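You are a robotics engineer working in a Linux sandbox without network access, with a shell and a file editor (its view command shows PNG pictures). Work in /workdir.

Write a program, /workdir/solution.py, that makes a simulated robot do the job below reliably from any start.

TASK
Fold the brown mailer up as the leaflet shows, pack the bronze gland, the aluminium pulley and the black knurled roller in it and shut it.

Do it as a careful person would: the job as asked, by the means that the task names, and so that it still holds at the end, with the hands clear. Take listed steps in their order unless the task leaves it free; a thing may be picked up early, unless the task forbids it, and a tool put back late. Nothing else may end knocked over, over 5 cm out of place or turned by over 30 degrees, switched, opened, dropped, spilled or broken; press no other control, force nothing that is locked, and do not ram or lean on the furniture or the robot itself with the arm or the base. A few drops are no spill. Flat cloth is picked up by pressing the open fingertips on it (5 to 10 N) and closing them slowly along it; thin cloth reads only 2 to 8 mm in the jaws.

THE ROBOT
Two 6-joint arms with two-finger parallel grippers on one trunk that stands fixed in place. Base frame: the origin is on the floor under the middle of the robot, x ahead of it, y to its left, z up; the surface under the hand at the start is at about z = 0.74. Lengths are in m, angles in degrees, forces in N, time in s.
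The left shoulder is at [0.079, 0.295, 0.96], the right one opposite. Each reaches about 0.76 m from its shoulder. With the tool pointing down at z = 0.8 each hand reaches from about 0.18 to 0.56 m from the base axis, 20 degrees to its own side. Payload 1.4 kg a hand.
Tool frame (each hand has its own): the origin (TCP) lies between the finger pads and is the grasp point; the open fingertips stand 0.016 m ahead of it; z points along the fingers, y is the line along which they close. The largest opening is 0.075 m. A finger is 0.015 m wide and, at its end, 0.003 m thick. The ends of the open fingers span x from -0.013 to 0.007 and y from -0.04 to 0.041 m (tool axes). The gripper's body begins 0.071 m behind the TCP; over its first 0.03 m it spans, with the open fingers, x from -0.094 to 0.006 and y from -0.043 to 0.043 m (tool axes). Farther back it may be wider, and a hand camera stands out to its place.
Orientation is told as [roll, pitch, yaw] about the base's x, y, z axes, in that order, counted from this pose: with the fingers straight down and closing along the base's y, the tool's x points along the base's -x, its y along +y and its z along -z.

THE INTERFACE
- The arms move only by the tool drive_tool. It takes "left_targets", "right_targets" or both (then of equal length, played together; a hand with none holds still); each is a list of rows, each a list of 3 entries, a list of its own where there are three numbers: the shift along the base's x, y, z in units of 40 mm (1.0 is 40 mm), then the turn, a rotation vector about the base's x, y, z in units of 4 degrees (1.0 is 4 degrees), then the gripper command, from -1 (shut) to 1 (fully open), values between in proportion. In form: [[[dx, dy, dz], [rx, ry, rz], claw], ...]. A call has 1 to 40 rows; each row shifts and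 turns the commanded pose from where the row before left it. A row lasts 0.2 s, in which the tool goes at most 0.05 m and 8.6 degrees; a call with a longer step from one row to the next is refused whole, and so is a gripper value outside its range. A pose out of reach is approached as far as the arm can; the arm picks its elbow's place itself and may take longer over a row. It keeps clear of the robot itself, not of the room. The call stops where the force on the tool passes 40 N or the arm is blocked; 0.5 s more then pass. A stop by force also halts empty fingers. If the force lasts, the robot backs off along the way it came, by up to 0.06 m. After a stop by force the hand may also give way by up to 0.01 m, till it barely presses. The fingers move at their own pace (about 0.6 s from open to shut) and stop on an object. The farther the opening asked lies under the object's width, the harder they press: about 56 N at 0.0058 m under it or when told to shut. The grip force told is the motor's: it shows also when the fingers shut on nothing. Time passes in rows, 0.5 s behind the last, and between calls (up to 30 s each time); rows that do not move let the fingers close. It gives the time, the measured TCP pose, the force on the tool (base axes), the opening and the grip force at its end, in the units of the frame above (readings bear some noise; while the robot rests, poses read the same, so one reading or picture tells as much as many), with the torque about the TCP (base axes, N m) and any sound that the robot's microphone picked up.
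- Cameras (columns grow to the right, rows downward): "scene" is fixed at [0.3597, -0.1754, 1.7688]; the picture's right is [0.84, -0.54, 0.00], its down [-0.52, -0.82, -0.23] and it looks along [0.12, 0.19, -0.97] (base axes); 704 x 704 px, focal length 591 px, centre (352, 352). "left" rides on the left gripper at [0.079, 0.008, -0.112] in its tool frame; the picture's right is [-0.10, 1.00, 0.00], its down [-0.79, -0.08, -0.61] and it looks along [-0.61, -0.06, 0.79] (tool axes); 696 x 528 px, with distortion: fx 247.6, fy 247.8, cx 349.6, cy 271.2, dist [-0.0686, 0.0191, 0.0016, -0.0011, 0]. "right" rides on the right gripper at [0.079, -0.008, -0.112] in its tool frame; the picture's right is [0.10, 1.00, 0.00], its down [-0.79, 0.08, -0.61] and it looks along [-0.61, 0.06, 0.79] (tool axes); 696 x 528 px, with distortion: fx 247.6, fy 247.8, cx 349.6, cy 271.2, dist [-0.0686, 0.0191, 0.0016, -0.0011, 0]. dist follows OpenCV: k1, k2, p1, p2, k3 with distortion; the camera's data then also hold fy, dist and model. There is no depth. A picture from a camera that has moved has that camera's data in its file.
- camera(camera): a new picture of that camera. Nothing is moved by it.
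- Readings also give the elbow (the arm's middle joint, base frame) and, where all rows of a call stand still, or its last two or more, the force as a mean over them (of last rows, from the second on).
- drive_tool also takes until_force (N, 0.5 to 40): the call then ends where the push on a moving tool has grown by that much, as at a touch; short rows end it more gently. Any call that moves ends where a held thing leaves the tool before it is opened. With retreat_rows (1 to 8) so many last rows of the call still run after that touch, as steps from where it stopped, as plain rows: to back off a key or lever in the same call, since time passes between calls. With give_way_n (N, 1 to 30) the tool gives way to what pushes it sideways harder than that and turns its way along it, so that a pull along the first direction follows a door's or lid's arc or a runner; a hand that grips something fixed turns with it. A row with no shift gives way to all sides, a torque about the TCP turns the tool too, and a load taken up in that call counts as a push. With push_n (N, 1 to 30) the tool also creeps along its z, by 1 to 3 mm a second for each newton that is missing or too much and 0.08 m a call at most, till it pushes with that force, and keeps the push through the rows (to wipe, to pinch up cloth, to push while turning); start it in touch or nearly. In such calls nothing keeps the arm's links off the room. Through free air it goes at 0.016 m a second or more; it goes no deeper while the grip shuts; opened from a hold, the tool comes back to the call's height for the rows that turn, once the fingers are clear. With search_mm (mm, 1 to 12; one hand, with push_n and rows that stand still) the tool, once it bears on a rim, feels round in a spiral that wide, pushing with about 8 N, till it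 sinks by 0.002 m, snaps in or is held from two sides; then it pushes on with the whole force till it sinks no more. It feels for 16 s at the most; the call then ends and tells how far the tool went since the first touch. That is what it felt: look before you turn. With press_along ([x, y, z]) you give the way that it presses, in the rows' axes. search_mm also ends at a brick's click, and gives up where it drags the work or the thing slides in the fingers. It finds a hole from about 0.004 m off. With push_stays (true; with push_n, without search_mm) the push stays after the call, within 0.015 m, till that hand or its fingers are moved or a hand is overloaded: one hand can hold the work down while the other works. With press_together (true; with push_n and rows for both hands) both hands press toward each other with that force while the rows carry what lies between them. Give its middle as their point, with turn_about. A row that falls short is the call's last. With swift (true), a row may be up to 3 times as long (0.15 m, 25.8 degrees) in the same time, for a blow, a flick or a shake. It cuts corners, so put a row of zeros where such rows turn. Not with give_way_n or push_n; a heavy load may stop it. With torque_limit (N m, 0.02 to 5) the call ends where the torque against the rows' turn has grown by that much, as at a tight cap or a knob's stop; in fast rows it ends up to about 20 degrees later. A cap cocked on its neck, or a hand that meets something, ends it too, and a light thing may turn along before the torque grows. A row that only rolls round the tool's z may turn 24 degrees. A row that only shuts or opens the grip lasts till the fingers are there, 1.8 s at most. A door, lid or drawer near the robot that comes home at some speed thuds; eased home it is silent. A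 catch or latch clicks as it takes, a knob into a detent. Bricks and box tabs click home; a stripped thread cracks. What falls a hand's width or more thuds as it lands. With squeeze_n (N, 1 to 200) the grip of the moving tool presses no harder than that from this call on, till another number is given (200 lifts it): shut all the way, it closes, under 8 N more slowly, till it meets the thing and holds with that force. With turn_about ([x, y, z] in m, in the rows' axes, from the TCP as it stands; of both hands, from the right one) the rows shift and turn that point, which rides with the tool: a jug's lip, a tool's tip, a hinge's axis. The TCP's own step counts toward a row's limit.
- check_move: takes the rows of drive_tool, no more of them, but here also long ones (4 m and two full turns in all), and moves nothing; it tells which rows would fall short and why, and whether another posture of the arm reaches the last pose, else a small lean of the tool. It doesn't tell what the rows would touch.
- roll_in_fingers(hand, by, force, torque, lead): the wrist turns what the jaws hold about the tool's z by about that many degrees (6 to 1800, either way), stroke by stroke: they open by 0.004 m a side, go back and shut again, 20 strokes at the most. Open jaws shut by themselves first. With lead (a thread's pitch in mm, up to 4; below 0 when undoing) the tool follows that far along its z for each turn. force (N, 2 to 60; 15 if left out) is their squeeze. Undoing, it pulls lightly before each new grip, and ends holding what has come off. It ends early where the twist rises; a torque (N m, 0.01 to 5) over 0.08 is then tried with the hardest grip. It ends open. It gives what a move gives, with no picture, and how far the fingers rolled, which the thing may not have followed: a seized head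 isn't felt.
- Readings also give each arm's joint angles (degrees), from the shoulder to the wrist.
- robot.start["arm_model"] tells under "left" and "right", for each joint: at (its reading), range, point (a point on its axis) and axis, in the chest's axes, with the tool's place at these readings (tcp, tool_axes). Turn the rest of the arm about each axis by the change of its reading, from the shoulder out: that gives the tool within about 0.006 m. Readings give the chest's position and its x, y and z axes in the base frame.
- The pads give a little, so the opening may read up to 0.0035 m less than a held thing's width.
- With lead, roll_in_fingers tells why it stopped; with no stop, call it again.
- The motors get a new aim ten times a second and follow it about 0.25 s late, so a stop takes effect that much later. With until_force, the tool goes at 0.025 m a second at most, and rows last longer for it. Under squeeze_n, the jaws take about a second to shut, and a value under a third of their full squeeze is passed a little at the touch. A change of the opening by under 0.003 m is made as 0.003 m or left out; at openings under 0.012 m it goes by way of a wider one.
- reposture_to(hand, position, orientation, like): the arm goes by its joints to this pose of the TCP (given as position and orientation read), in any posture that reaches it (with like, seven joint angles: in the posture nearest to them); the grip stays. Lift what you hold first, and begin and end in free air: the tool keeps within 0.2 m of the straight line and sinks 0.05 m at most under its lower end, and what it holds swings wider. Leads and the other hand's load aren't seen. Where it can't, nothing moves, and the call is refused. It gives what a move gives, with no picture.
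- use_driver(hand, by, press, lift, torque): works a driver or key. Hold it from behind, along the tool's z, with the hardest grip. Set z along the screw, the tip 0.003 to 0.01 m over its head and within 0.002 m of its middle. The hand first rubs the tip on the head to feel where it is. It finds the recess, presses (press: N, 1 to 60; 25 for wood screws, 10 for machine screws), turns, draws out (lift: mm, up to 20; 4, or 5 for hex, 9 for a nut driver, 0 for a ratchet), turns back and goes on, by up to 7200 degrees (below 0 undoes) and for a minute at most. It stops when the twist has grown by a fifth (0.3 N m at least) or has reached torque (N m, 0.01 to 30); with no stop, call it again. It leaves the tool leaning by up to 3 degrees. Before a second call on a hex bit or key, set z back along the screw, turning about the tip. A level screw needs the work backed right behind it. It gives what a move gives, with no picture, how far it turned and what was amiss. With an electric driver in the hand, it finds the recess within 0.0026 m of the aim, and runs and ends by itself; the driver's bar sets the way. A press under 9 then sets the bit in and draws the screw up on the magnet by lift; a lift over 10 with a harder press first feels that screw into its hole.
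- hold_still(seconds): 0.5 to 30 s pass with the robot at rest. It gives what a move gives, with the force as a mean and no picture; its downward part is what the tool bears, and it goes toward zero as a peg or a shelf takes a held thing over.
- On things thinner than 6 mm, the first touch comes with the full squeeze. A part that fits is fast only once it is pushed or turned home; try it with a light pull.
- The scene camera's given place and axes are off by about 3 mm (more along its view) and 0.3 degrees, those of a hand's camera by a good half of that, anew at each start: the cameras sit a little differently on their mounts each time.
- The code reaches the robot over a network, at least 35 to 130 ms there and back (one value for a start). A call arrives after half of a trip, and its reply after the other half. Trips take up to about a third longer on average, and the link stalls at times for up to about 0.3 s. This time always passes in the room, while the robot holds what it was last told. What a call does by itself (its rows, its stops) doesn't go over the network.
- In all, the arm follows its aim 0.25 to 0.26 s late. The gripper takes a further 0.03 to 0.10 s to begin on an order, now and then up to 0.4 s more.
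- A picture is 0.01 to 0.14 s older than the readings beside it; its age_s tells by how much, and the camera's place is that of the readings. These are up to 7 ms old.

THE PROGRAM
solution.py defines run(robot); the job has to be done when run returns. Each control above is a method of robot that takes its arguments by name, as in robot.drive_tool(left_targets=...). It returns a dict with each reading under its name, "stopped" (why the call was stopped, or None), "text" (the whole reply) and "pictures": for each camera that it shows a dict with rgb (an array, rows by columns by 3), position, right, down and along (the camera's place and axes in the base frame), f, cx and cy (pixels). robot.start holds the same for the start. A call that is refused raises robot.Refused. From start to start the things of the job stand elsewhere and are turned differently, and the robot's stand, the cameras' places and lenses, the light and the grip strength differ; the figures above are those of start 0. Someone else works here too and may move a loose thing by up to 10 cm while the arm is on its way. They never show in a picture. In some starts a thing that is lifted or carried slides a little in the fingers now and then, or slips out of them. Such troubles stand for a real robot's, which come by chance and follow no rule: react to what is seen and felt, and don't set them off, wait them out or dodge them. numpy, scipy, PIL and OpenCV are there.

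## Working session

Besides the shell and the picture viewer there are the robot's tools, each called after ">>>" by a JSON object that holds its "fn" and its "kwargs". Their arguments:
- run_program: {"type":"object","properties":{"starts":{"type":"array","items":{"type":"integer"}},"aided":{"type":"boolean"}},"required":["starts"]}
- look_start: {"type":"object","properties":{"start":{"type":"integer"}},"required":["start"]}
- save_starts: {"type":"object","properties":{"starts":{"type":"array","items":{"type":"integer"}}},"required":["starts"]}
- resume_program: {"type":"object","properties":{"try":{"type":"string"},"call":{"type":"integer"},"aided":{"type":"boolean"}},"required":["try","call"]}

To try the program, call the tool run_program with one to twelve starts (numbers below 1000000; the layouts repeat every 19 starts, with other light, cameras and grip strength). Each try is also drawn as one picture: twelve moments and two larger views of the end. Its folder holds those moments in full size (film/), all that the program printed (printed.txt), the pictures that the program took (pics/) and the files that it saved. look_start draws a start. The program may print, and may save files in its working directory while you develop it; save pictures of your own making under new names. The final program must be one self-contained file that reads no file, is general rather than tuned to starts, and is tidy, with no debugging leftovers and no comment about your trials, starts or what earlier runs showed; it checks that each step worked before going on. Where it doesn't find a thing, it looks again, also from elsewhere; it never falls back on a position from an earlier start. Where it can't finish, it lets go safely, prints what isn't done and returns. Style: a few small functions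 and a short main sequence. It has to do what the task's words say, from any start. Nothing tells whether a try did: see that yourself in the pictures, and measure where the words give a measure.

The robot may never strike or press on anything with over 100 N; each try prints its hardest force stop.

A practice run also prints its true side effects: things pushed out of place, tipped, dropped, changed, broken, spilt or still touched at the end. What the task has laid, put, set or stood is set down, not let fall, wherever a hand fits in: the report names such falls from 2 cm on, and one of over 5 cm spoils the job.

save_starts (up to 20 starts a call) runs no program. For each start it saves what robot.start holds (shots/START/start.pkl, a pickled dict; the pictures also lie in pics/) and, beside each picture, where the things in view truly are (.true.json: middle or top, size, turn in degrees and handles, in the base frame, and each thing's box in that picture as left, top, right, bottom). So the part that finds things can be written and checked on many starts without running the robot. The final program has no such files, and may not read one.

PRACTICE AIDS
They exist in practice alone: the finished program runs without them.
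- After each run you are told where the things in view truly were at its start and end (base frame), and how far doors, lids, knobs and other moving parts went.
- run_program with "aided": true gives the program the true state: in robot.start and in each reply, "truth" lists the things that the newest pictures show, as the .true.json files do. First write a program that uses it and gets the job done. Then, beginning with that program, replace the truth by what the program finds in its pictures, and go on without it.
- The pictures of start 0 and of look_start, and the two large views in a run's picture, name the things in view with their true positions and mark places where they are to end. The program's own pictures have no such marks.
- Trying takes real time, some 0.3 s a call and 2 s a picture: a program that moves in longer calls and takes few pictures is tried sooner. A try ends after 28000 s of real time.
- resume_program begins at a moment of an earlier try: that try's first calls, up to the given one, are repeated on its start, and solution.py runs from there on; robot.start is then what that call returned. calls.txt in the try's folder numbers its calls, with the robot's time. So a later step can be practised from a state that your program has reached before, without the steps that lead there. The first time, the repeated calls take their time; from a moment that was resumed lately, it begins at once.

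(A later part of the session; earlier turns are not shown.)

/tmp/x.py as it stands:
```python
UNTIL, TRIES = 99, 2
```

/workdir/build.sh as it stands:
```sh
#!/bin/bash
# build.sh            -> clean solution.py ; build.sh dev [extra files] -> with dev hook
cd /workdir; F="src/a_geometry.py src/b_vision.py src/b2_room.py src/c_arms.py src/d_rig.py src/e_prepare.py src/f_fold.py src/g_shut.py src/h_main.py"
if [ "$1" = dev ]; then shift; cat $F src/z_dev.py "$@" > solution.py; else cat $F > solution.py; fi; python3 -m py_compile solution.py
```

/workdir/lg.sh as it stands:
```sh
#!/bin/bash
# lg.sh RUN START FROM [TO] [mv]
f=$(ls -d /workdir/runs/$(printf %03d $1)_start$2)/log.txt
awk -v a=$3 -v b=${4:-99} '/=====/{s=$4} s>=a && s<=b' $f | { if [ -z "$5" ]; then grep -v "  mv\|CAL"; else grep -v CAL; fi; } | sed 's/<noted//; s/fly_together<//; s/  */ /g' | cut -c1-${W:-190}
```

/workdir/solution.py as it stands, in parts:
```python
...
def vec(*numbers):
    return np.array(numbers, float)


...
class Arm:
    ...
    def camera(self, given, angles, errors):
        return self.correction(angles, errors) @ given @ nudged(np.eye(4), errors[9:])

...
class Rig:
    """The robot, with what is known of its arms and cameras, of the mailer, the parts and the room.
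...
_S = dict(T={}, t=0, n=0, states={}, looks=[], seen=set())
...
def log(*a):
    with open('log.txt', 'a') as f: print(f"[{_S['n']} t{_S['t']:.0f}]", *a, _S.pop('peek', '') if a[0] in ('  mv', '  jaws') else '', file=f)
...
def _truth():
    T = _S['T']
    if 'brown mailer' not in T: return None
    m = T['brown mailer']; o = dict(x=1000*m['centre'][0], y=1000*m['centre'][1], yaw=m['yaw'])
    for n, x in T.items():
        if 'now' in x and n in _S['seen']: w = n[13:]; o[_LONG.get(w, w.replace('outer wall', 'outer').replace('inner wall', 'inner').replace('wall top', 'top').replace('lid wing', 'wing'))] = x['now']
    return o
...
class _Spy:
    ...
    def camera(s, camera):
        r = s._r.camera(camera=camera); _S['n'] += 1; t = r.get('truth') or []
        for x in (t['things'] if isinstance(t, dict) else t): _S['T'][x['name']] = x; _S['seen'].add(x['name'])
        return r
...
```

View /workdir/v/a.png

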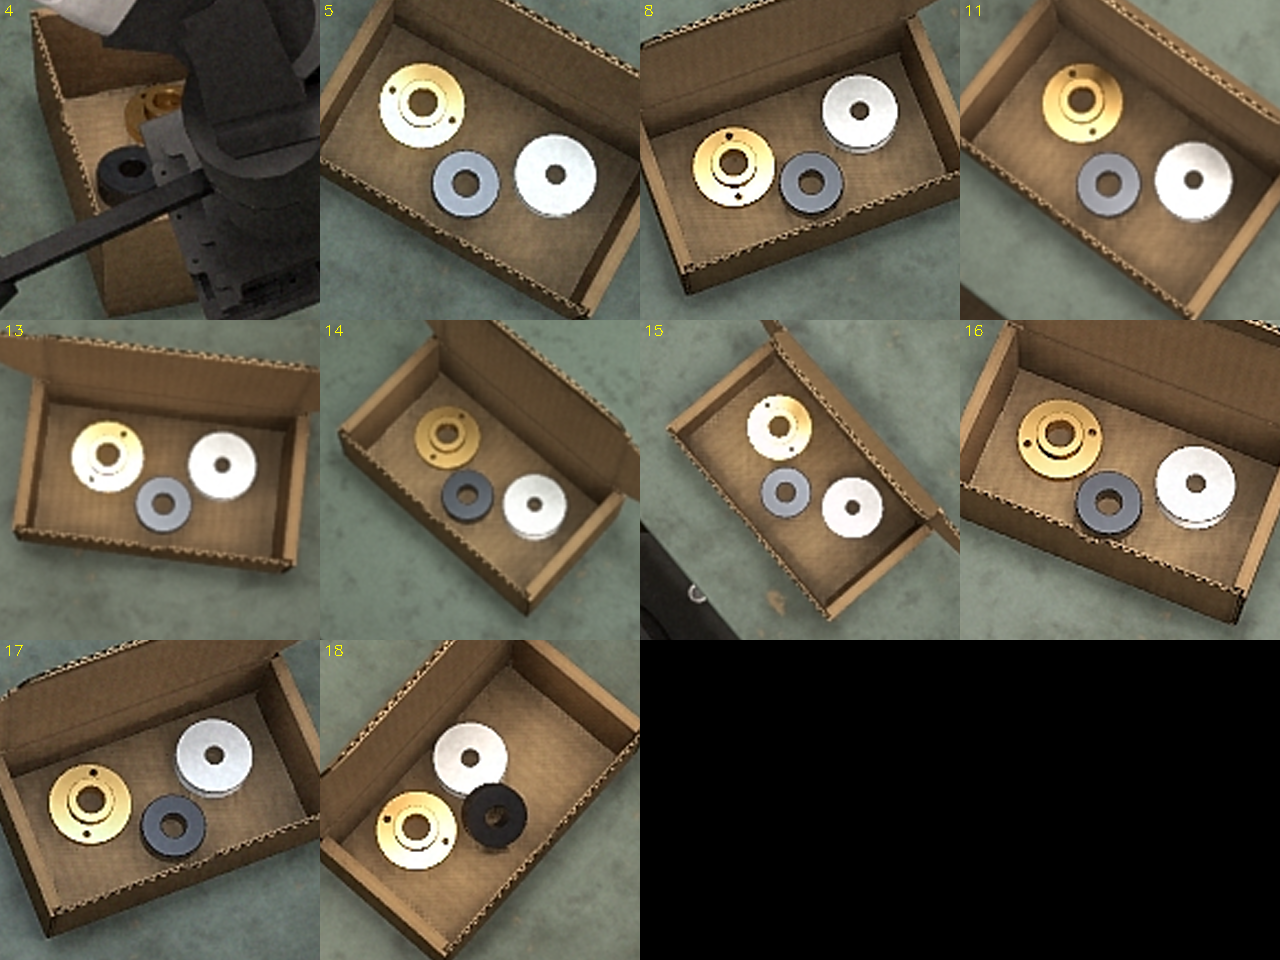

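```bash
cd /workdir && echo == 18; W=200 ./lg.sh 95 18 16 17 mv | cut -c1-200; echo == 8;  W=200 ./lg.sh 95 8 16 16; echo; grep -h STOP runs/095_start{4,8,16,18,13,5}/log.txt | sed 's/.*opening., [0-9.]*) *//; s/.*\]) stopped/stopped/' | cut -c1-200
```

```text
== 18
[458 t665] ===== 16 pack the aluminium pulley 
[459 t668] mv fly l [403.1 448.8 100.2] e[-0.6 -2.9 -1.2] 
[462 t670] PARTS see_again<pick_up alumi [439. 467.] e[-8. 2.] 
[463 t672] mv fly l [442.4 468.5 24. ] e[-3.4 -2.5 -3. ] 
[464 t673] mv fly l [442.4 468.5 24. ] e[-1.5 -1.6 -3.5] 
[465 t674] mv fly l [442.4 468.5 24. ] e[ 0.4 -0.5 -1.9] 
[466 t677] mv move<pick_up l [442.4 468.5 2. ] e[ 2.3 -0.9 -1.3] F[ 0. 0. -3.5] a[ 0.1 -0.1 0.1] 
[467 t678] jaws l 0 -> 48.9 53.0 
[468 t680] mv move<pick_up l [442.4 468.5 32. ] e[-2.3 -2.4 -9.6] 
[469 t683] mv move<put_in l [-190. -20. 45.] e[-5.7 0.1 -7. ] 
[470 t686] mv move<put_in l [24. 18. 53.] e[-3.9 -2.3 -6. ] 
[471 t687] mv fly l [24. 18. 25.] e[ 0.4 1.7 -0.6] 
[472 t688] mv fly l [24. 18. 25.] e[-0.5 0.8 -2.5] 
[473 t690] mv move<put_in l [24. 18. 3.] e[0.6 1.6 5.9] F[ 0. 0. -1.5] a[ 0.5 -0.3 -0.1] 
[474 t691] jaws l 57 -> 57.0 0.0 
[475 t693] mv fly l [24. 18. 33.] e[-2.9 -0.7 -6.2] 
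[476 t694] jaws l 0 -> 0.0 38.9 
[477 t696] mv fly l [-12. 18. 27.] e[4.2 4. 0.5] 
[478 t696] mv fly l [-12. 18. 27.] e[2.8 3. 0.1] 
[479 t697] mv fly l [-12. 18. 27.] e[ 1.3 1.8 -0. ] 
[480 t698] mv fly l [-12. 18. 27.] e[ 0.8 0.4 -0.3] 
[481 t701] mv move<shove l [14. 18. 9.] e[-4.3 11.7 17.3] F[1. 0. 0.] a[3.2 0.6 1.2] 
[482 t702] mv move<shove l [ 8. 18. 29.] e[-4.9 2.9 -1.3] 
[483 t704] mv fly l [-40. -50. 110.] e[-8.9 -3.5 -8. ] 
[484 t706] mv stand_by l [-235. -20. 160.] e[-5.2 -8. -7.2] 
[488 t707] LOOK put_in<pack [406.8 -1.9 -90.3] [-2.2 0.1 -0.3] sh0.90 F=89 B=90 Fl=16 lw=-6 rt=80(88) ri=99(91) rw=-3(-1) 
[488 t707] ===== 17 pack the black knurled roller 
[489 t710] mv fly r [ 383.6 -435.1 63.3] e[4.9 0.1 3.3] 
[492 t712] PARTS see_again<pick_up black [ 388. -443.] e[-9. -1.] 
[493 t714] mv fly r [ 390.4 -444.1 24. ] e[1.8 1. 2.9] 
[494 t714] mv fly r [ 390.4 -444.1 24. ] e[-0.3 0. 0. ] 
[495 t717] mv move<pick_up r [ 390.4 -444.1 2. ] e[-0.1 -0.6 -0.4] F[ 0. 0. -3.5] a[ 0. 0.1 -0.1] 
[496 t718] jaws r 0 -> 41.3 52.9 
[497 t720] mv move<pick_up r [ 390.4 -444.1 32. ] e[-6.6 2.7 -9.1] 
[498 t722] mv move<put_in r [190. -20. 45.] e[ 2.5 -5.6 -5.9] 
[499 t724] !! stopped in row 4 (right hand): the held thing left the tool; the commanded pose is now the measured one 
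[499 t724] STOP ('left_position', [0.3647, 0.2485, 0.9151]) ('left_ft_force', [-0.2, 0.3, -0.6]) ('left_opening', 0.0) ('left_joint angles', [-5.2, 3.9, 0.0, 119.4, 39.5, 60.7, -3.9]) ('right_position
[501 t727] mv move<put_in r [ -1. -14. 53.] e[-7.4 -2.5 -0.8] 
[502 t728] mv fly r [ -1. -14. 25.] e[-7.2 -1.2 -1.8] 
[503 t728] mv fly r [ -1. -14. 25.] e[-1. -3. -3.6] 
[504 t729] mv fly r [ -1. -14. 25.] e[ 1.3 -2. -3.3] 
[505 t730] mv fly r [ -1. -14. 25.] e[ 0.4 -0.7 -0.8] 
[506 t732] mv move<put_in r [ -1. -14. 3.] e[ 1.8 -1.1 4.6] F[ 0. 0. -1.5] a[-0.1 -0.3 -0. ] 
[507 t734] jaws r 49 -> 48.9 0.0 
[508 t735] mv fly r [ -1. -14. 33.] e[ 2.8 1.6 -1.5] 
[509 t737] mv fly r [ 40. -50. 110.] e[-2.4 4. 2.8] 
[510 t739] mv stand_by r [235. -20. 160.] e[0.1 2. 0.7] 
[514 t740] LOOK put_in<pack [406.9 -1.9 -90.3] [-2.1 0.1 -0.3] sh0.89 F=89 B=90 Fl=16 lw=-6 rt=80(88) ri=99(91) rw=-3(-1) 
[515 t743] mv stand_aside l [250. 430. 200.] e[-1.4 3.3 -6.7] r [ 250. -430. 200.] e[2.6 0.5 1.3] 
[519 t744] PARTS is_found<pack black [ 347. -185.] e[-11. -7.] 
[520 t749] mv fly r [ 340. -187.8 59.9] e[2.1 0.1 3.8] 
[523 t751] PARTS see_again<pick_up black [ 352. -178.] e[-6. 0.] 
[524 t753] mv fly r [ 354.2 -177.1 24. ] e[-0.7 -2.8 0.4] 
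[525 t754] mv fly r [ 354.2 -177.1 24. ] e[0.8 1.1 1.3] 
[526 t754] mv fly r [ 354.2 -177.1 24. ] e[-0. 0.3 -0.1] 
[527 t757] mv move<pick_up r [ 354.2 -177.1 2. ] e[-0.8 0.2 -0.2] F[ 0. 0. -3.5] a[-0.1 0.2 0.2] 
[528 t758] jaws r 0 -> 41.3 53.4 
[529 t760] mv move<pick_up r [ 354.2 -177.1 32. ] e[-5.4 -3.1 -6.7] 
[530 t761] mv move<put_in r [190. -20. 45.] e[ 1.1 -4.8 -4.1] 
[531 t764] mv move<put_in r [ -1. -14. 53.] e[ 0.6 -4.5 -1.4] 
[532 t765] mv fly r [ -1. -14. 25.] e[ 1.8 -1.9 -1. ] 
[533 t766] mv fly r [ -1. -14. 25.] e[ 0.9 -1.3 -1.1] 
[534 t767] mv fly r [ -1. -14. 25.] e[ 0.8 -1.4 -1.3] 
[535 t768] mv fly r [ -1. -14. 25.] e[ 0.2 -0.2 -1.3] 
[536 t770] mv move<put_in r [ -1. -14. 3.] e[-1.2 1.6 19.4] F[ 0. 0. -1.5] a[0.5 0.2 0.1] 
[537 t771] jaws r 49 -> 49.4 0.0 
[538 t772] mv fly r [ -1. -14. 33.] e[-1.3 2.8 -0.6] 
[539 t774] mv fly r [ 40. -50. 110.] e[-2.7 5.1 1.1] 
[540 t776] mv stand_by r [235. -20. 160.] e[0.2 3.8 2.4] 
[544 t778] LOOK put_in<pack [406.6 -1.6 -90.3] [-2.4 0.4 -0.3] sh0.91 F=89 B=90 Fl=16 lw=-6 rt=80(88) ri=99(91) rw=-3(-1) 
== 8
[482 t690] ===== 16 pack the aluminium pulley 
[486 t694] PARTS see_again<pick_up alumi [473. 439.] e[0. 4.] 
[492 t704] jaws l 0 -> 48.7 59.7 
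[499 t717] jaws l 57 -> 56.7 0.2 
[501 t720] jaws l 0 -> 0.0 46.0 
[510 t730] LOOK put_in<pack [404.5 1.3 -88.8] [4.5 1.3 0.2] sh0.91 F=89 B=90 Fl=17 lw=-6 rt=80(90) ri=99(90) 

stopped in row 6 (right hand): the held thing left the tool; the commanded pose is now the measured one 
stopped in row 3 (left hand): the held thing left the tool; the commanded pose is now the measured one 
stopped in row 4 (left hand): the held thing left the tool; the commanded pose is now the measured one 
stopped in row 9 (right hand): the held thing left the tool; the commanded pose is now the measured one 
stopped in row 1 (left hand): the held thing left the tool; the commanded pose is now the measured one 
stopped in row 2 (right hand): the held thing left the tool; the commanded pose is now the measured one 
stopped in row 3 (left hand): the held thing left the tool; the commanded pose is now the measured one 
stopped in row 3 (right hand): the held thing left the tool; the commanded pose is now the measured one 
stopped in row 4 (right hand): the held thing left the tool; the commanded pose is now the measured one 
stopped in row 3 (right hand): the held thing left the tool; the commanded pose is now the measured one 
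stopped in row 1 (left hand): the held thing left the tool; the commanded pose is now the measured one 
```

```bash
cd /workdir && W=260 ./lg.sh 95 11 5 5 mv | head -40; grep -n "" runs/095_start11/calls.txt | sed -n 100,112p | cut -c1-200; grep STOP runs/095_start11/log.txt; cat src/b2_room.py
```

```text
[91 t123] ===== 5 turn the mailer 
[92 t125] mv stand_by l [-235. -20. 160.] e[-3.1 2.2 -3. ] r [235. -20. 160.] e[ 1.8 0.7 -0.2] 
[96 t127] LOOK slide_sideways [397.7 45. -85.4] [-1.3 7. -0.4] sh0.94 
[97 t131] mv stroke l [472.7 171.5 9. ] e[ 2.2 -1. 2.5] r [ 386.8 -166.6 9. ] e[-0.5 1.1 1. ] 
[98 t132] mv stroke<slide_sideways l [472.7 171.5 2. ] e[-3.4 0.9 0.3] F[ 0. 0. -9.] a[-0.1 0.9 -0. ] r [ 386.8 -166.6 2. ] e[-4.4 -1.2 0.7] F[ 0. 0. -9.] a[-0.6 0.9 0. ] 
[99 t136] mv stroke<slide_sideways l [362.5 189.2 2. ] e[ 1.7 -0.1 0.5] F[-4.6 -0.5 -9. ] a[-0.4 0.1 -0.1] r [ 524.9 -119.5 2. ] e[-1. -0.4 1.6] F[ 3.8 2.7 -9. ] a[-0.5 0.5 -0. ] 
[100 t138] mv stroke l [362.5 189.2 72. ] e[-1.5 1.2 -3.6] r [ 524.9 -119.5 72. ] e[-1.8 -1.2 -7.2] 
[104 t140] LOOK stroke<slide_sideways [397.2 49. -53.5] [-0.8 7. -0.5] sh0.90 
[105 t142] mv stroke l [471.1 243.2 9. ] e[ 0.5 -1.4 2.5] r [400.3 -98. 9. ] e[6. 0.6 0.1] 
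[106 t144] mv stroke<slide_sideways l [471.1 243.2 2. ] e[-5.5 -0.5 0.3] F[ 0. 0. -9.] a[-0. 0.9 -0.1] r [400.3 -98. 2. ] e[ 1.1 -0.1 0.9] F[ 0. 0. -9.] a[-0.4 -0.1 0.2] 
[107 t147] !! stopped in row 14 (left hand): the force on the tool passed its limit at 40 N (the readings are from after the stop); the commanded pose is now the measured one 
[107 t147] STOP ('left_position', [0.366, 0.2471, 0.7583]) ('left_ft_force', [-1.3, 0.2, 1.1]) ('left_opening', 0.0) ('left_joint angles', [6.2, 25.8, 0.0, 128.5, 21.1, 68.7, -83.0]) ('right_position', [0.4606, -0.0868, 0.7661]) ('right_ft_force', [1.7, 2.0, -
[107 t147] FAILED stopped in row 14 (left hand): the force on the tool passed its limit at 40 N (the readings are from after the stop); the commanded pose is now the measured one 
[107 t147] EXC stopped in row 14 (left hand): the force on the tool passed its limit at 40 N (the readings are from after the stop); the commanded pose is now the measured one 
[108 t148] mv move<let_go l [-183.6 91.5 1.1] e[ 0.5 -0.1 0.2] 
[109 t149] jaws l 0 -> 0.0 0.3 
[110 t152] mv fly l [-202.5 106.3 185.8] e[-4.6 -6.3 -6.3] 
[111 t153] mv move<let_go r [143.4 -24.8 5.8] e[ 0.1 0. -0.3] 
[112 t155] jaws r 0 -> 0.0 38.4 
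[113 t157] mv fly r [156.8 -46.7 185.1] e[-1.7 -4.6 -8.2] 
[114 t160] mv stand_by l [-235. -20. 160.] e[2.5 2.1 1.6] r [235. -20. 160.] e[-1.7 0.3 1. ] 
[118 t162] LOOK attempt<run [398.4 52.7 -34.4] [-0.6 7.7 -0.4] sh0.91 
[119 t164] mv stand_by l [-235. -20. 160.] e[2.1 2. 1.1] r [235. -20. 160.] e[-0.9 -0.5 0. ] 
[123 t165] LOOK slide_sideways [398.3 52.7 -34.4] [-0.7 7.7 -0.4] sh0.91 
[124 t169] mv stroke l [501.3 291.2 9. ] e[3.4 0.9 5. ] r [449.2 -85.3 9. ] e[ 4.2 -0.1 2.3] 
[125 t171] mv stroke<slide_sideways l [501.3 291.2 2. ] e[-4.6 1.2 0.4] F[ 0. 0. -9.] a[0.7 1.3 0.1] r [449.2 -85.3 2. ] e[-0.7 -2.1 1.2] F[ 0. 0. -9.] a[-0.3 0.4 -0.1] 
[126 t174] mv stroke<slide_sideways l [411.5 303.3 2. ] e[-5.4 1.2 0.9] F[-4.6 0.3 -9. ] a[ 1. 1.7 -0.2] r [484.2 -69.8 2. ] e[4.6 0.8 2.4] F[ 4. 2.3 -9. ] a[ 0.2 -1.2 -0. ] 
[127 t176] mv stroke l [411.5 303.3 72. ] e[-1.5 -0.1 -3.1] r [484.2 -69.8 72. ] e[ 1.8 -3.6 -5.7] 
[131 t178] LOOK stroke<slide_sideways [394.3 47.4 -19.8] [-0.7 7.4 0.2] sh0.86 
100:100 138.3 s drive_tool
101:101 139.7 s hold_still
102:102 139.8 s camera
103:103 140.0 s camera
104:104 140.2 s camera
105:105 142.3 s drive_tool
106:106 144.0 s drive_tool
107:107 147.3 s drive_tool
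108:108 148.1 s drive_tool
109:109 149.4 s drive_tool
110:110 152.4 s drive_tool
111:111 153.3 s drive_tool
112:112 154.6 s drive_tool
[107 t147]   STOP ('left_position', [0.366, 0.2471, 0.7583]) ('left_ft_force', [-1.3, 0.2, 1.1]) ('left_opening', 0.0) ('left_joint angles', [6.2, 25.8, 0.0, 128.5, 21.1, 68.7, -83.0]) ('right_position', [0.4606, -0.0868, 0.7661]) ('right_ft_force', [1.7, 2.0, -0.3]) ('right_opening', 0.0) ('right_joint angles', [27.7, 40.9, 0.0, 101.0, 18.6, 75.9, -62.8]) stopped in row 14 (left hand): the force on the tool passed its limit at 40 N (the readings are from after the stop); the commanded pose is now the measured one 


# ---------------------------------------------------------------- the parts and the free room

Part = namedtuple("Part", "name radius rim_height is_brown")
PARTS = [Part("bronze gland", 27, 7, True), Part("aluminium pulley", 25, 17, False), Part("black knurled roller", 21, 17, False)]
COLUMN_RADIUS = 125.0
COMPASS = np.array([turn("z", angle)[:, 0] for angle in range(0, 360, 12)])


def grid(xs, ys, height=0.0):
    return np.stack([*np.meshgrid(xs, ys, indexing="ij"), np.full((len(xs), len(ys)), TABLE_Z + height)], -1)


def grid_around(centre, reach, spacing, height=0.0):
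    steps = np.arange(-reach, reach + 0.01, spacing)
    return grid(centre[0] + steps, centre[1] + steps, height).reshape(-1, 3)


def part_scores(view, part, feet, span):
    """How much the picture looks like a part standing at each of some places."""
    far_side = (feet - view.pose[:3, 3]) @ COMPASS.T > 0
    rim = feet[:, None] + part.radius * COMPASS + far_side[..., None] * up(part.rim_height)
    logs = np.log(blur(view.colour, 0.7) + 0.1)
    pixels = [view.project(rim + offset * COMPASS) for offset in (-span, span, 2.5 * span)]
    inside, outside, beyond = (sample(logs, p) for p in pixels)
    step, clutter = (np.linalg.norm(d + 2 * (d - d.mean(-1, keepdims=True)), axis=-1) for d in (inside - outside, outside - beyond))
    contrast = np.maximum(step - 0.5 * clutter, 0)
    brown = sample(view.brown, view.project(feet[:, None] + 0.8 * part.radius * COMPASS + up(part.rim_height))).mean(1)
    weakest = np.sort(contrast / (contrast + 0.15), axis=1)[:, :18]
    return weakest.mean(1) * (1 - 0.5 * np.abs(brown - part.is_brown))


def find_part(view, part, feet):
    """The place among some where the view shows a part best, and how well."""
    feet = feet[view.shows(feet + up(10))]
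    if not len(feet):
        return None, 0.0
    rough = part_scores(view, part, feet, 4.0)
    near = np.vstack([grid_around(foot, 3, 1, foot[2] - TABLE_Z) for foot in feet[np.argsort(rough)[-12:]]])
    scores = part_scores(view, part, near, 2.0)
    return near[scores.argmax()], scores.max()


def find_parts(views, feet, least=0.56):
    """Where the views show parts, among some places. Each place goes to the part that fits it best."""
    sightings = [(part, *find_part(view, part, feet)) for view in views for part in PARTS]
    found = {}
    for part, foot, score in sorted(sightings, key=lambda sighting: -sighting[2]):
        if score > least and part not in found and all(length(foot - other) > 30 for other in found.values()):
            found[part] = foot
    return found


class Room:
    """Where the table begins, and how far it is free of other things at each y."""

    def __init__(self, view, mailer, feet):
        xs, self.ys = np.arange(100, 900, 4.0), np.arange(-440, 441, 4.0)
        cells = grid(xs, self.ys)
        points = cells.reshape(-1, 3)
        red, green, blue = np.moveaxis(sample(blur(view.colour, 1.5), view.project(cells)), 2, 0)
        table = (2 * green > 0.965 * (red + blue)) & (red < 1.15 * blue)
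        known = meets(view.pose[:3, 3], points, PANEL_SOLIDS @ np.linalg.inv(panel_poses(mailer)), 2).any(0)
        for foot in feet:
            known |= np.linalg.norm(points - foot, axis=1) < 40
        shown = view.shows(points).reshape(table.shape)
        other = ndimage.binary_opening(shown & ~table & ~known.reshape(table.shape), np.ones((6, 6)))
        other[xs < 480], other[-1] = False, True
        self.limits = ndimage.minimum_filter1d(xs[other.argmax(0)], 9)
        table = ndimage.binary_opening(table & shown, np.ones((5, 9)))
        self.near_edge = xs[table.any(1).argmax()]

    def fitted(self, mailer):
        """The mailer moved along x till it is clear of the things at the back and of the robot's column."""
        x, y, z = outline(mailer).T
        behind = (interp(y, self.ys, self.limits) + 0.2 * (z - TABLE_Z) - x).min() - 18
        ahead = (np.sqrt(np.maximum(COLUMN_RADIUS ** 2 - y ** 2, 0)) - x)[np.abs(y) < COLUMN_RADIUS].max(initial=-np.inf)
        return {**mailer, "x": mailer["x"] + max(min(behind, 0), ahead)}
```

```bash
cd /workdir && cat rs.py; python3 rs.py 95 11 5 5 1; cat >> solution.py <<'E'
_drive = Rig.drive
def drive(self, rows, **o):
    if _S['n'] in range(105, 107) and len(rows) > 9:
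        _drive(self, rows[:6], **o)
        for i in range(6, len(rows), 2):
            _drive(self, rows[i:i+2], **o); r = _S['r']
            for c in ('scene', 'left'): self.robot.camera(camera=c)
            tr = _truth(); log('  piece', i, r['left_position'], r['left_ft_force'], r['right_ft_force'], r['left_joint angles'], tr and vec(tr['x'], tr['y'], tr['yaw']))
    else: _drive(self, rows, **o)
Rig.drive = drive
E
```

```text
"""rs.py RUN START STEP [UNTIL] [TRIES] -> /tmp/x.py with the state, builds, prints the call to resume from"""
import sys, pickle, base64, zlib, os
run, start, step = map(int, sys.argv[1:4]); until = int(sys.argv[4]) if len(sys.argv) > 4 else 99; tries = int(sys.argv[5]) if len(sys.argv) > 5 else 1
d = f'runs/{run:03d}_start{start}'; n, t, s = pickle.load(open(d+'/states.pkl', 'rb'))['states'][step]
open('/tmp/x.py', 'w').write(f"FROM, UNTIL, TRIES = {int(os.environ.get('FROM', step))}, {until}, {tries}\nPEEK = {os.environ.get('PEEK', '()')}\nSTATE = {base64.b64encode(zlib.compress(s))!r}\n")
os.system('./build.sh dev /tmp/x.py '+os.environ.get('X', '')); print(d[5:], 'call', n, 't', round(t))
095_start11 call 91 t 123
```

>>> {"fn": "resume_program", "kwargs": {"try": "095_start11", "call": 91, "aided": true}}

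```text
start 11: the program ran to its end; ended at 164 s after 33 calls; force stops 1, the hardest at 40 N; side effects: none; picture: runs/096_start11/film.png
truly, at the start (base frame, m): brown mailer middle [0.399, 0.038, 0.741], turned -85.0 degrees; bronze gland middle [0.603, 0.24, 0.748], turned -127.0 degrees; brown mailer inside top [0.403, 0.038, 0.743], turned -85.0 degrees; aluminium pulley middle [0.517, 0.208, 0.748], turned -17.0 degrees; black knurled roller middle [0.636, -0.25, 0.748], turned -118.0 degrees; brown mailer left wall top middle [0.385, 0.205, 0.741], turned to 0.0 degrees (shut 90.0, open 0.0); brown mailer left inner wall middle [0.382, 0.241, 0.741], turned to 0.0 degrees (shut 90.0, open 0.0); brown mailer left outer wall middle [0.388, 0.169, 0.741], turned to -0.0 degrees (shut 90.0, open 0.0); brown mailer left front ear middle [0.304, 0.15, 0.741], turned to -0.0 degrees (shut 90.0, open 0.0); brown mailer left back ear middle [0.474, 0.163, 0.741], turned to 0.0 degrees (shut 90.0, open 0.0); brown mailer right front ear middle [0.323, -0.087, 0.741], turned to -0.0 degrees (shut 90.0, open 0.0); brown mailer right wall top middle [0.412, -0.129, 0.741], turned to 0.0 degrees (shut 90.0, open 0.0); brown mailer right outer wall middle [0.409, -0.093, 0.741], turned to -0.0 degrees (shut 90.0, open 0.0); brown mailer right inner wall middle [0.415, -0.165, 0.741], turned to 0.0 degrees (shut 90.0, open 0.0); brown mailer front wall middle [0.312, 0.031, 0.741], turned to 0.0 degrees (shut 90.0, open 0.0); brown mailer back wall middle [0.486, 0.045, 0.741], turned to -0.0 degrees (shut 90.0, open 0.0)
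truly, at the end (base frame, m): brown mailer middle [0.401, 0.044, 0.741], turned -27.0 degrees; bronze gland middle [0.387, 0.431, 0.748], turned -98.0 degrees; brown mailer inside top [0.403, 0.048, 0.743], turned -27.0 degrees; aluminium pulley middle [0.473, 0.428, 0.748], turned 12.0 degrees; black knurled roller middle [0.389, -0.444, 0.748], turned -146.0 degrees; brown mailer left lid wing middle [0.382, 0.249, 0.742], turned to 0.0 degrees (shut 90.0, open 0.0); brown mailer left back ear middle [0.335, 0.175, 0.742], turned to 0.0 degrees (shut 90.0, open 0.0); brown mailer lid middle [0.481, 0.197, 0.742], turned to -0.0 degrees (shut 90.0, open 0.0); brown mailer back wall middle [0.441, 0.122, 0.742], turned to 0.0 degrees (shut 90.0, open 0.0); brown mailer tuck flap middle [0.518, 0.27, 0.742], turned to 0.0 degrees (shut 90.0, open 0.0); brown mailer left outer wall middle [0.284, 0.105, 0.741], turned to -0.0 degrees (shut 90.0, open 0.0); brown mailer left wall top middle [0.252, 0.122, 0.741], turned to 0.0 degrees (shut 90.0, open 0.0); brown mailer left inner wall middle [0.22, 0.138, 0.741], turned to 0.0 degrees (shut 90.0, open 0.0); brown mailer right front ear middle [0.467, -0.086, 0.742], turned to -0.0 degrees (shut 90.0, open 0.0); brown mailer front wall middle [0.361, -0.033, 0.742], turned to 0.0 degrees (shut 90.0, open 0.0); brown mailer right lid wing middle [0.579, 0.146, 0.742], turned to 0.0 degrees (shut 90.0, open 0.0)
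truly, parts that move: brown mailer left wall top turns from 90 (shut) to 0 (open) degrees: 0 at the start, 0 to 0 on the way, 0 at the end; brown mailer left inner wall turns from 90 (shut) to 0 (open) degrees: 0 at the start, 0 to 0 on the way, 0 at the end; brown mailer left outer wall turns from 90 (shut) to 0 (open) degrees: -0 at the start, -0 to -0 on the way, -0 at the end; brown mailer left front ear turns from 90 (shut) to 0 (open) degrees: -0 at the start, -0 to -0 on the way, 0 at the end; brown mailer left back ear turns from 90 (shut) to 0 (open) degrees: 0 at the start, 0 to 0 on the way, 0 at the end; brown mailer right front ear turns from 90 (shut) to 0 (open) degrees: -0 at the start, -0 to -0 on the way, -0 at the end; brown mailer right wall top turns from 90 (shut) to 0 (open) degrees: 0 at the start, 0 to 0 on the way, -0 at the end; brown mailer right outer wall turns from 90 (shut) to 0 (open) degrees: -0 at the start, -0 to -0 on the way, 0 at the end
t151 5 turn the mailer: stopped in row 2 (left hand): the force on the tool passed its limit at 40 N (the readings
GAVE UP
t 164
```

```bash
cd /workdir && grep -E "piece|STOP" runs/096_start11/log.txt | cut -c1-230; ls runs/096_start11/pics | grep png | tr '\n' ' '; python3 - <<'E'
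import glob, numpy as np
from PIL import Image
F=sorted(glob.glob('/workdir/runs/096_start11/pics/*.png'))
S=[f for f in F if 'scene' in f][-2:]; L=[f for f in F if 'left' in f][-2:]
ims=[np.array(Image.open(f).convert('RGB').resize((640,640))) for f in S]; im2=[np.array(Image.open(f).convert('RGB').resize((640,486))) for f in L]
Image.fromarray(np.vstack([np.hstack(ims),np.hstack(im2)])).save('/workdir/v/a.png')
E
```

```text
[110 t147]   piece 6 [0.4136, 0.2496, 0.7593] [4.5, 0.2, 8.8] [-5.6, -1.4, 11.1] [5.2, 32.8, 0.0, 115.8, 26.9, 69.1, -84.3] [395.  43. -43.] 
[113 t148]   piece 8 [0.3904, 0.25, 0.7597] [5.2, -0.3, 8.5] [-5.7, -2.2, 11.0] [5.4, 28.9, 0.0, 122.8, 23.3, 68.9, -84.0] [397.  44. -37.] 
[116 t150]   piece 10 [0.3601, 0.2455, 0.7597] [3.8, 0.3, 9.2] [-3.4, -1.8, 6.9] [6.6, 24.7, 0.0, 129.9, 20.7, 68.8, -82.9] [398.  43. -30.] 
[117 t151]   STOP ('left_position', [0.3411, 0.2414, 0.7588]) ('left_ft_force', [-0.3, -0.7, 0.7]) ('left_opening', 0.0) ('left_joint angles', [7.9, 22.6, 0.0, 133.9, 19.2, 68.8, -81.2]) ('right_position', [0.4794, -0.078, 0.7672]
111_right.png 114_scene.png 115_left.png 116_right.png 123_scene.png 124_left.png 125_right.png 130_scene.png 131_left.png 133_scene.png 134_left.png 136_scene.png 137_left.png 
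```

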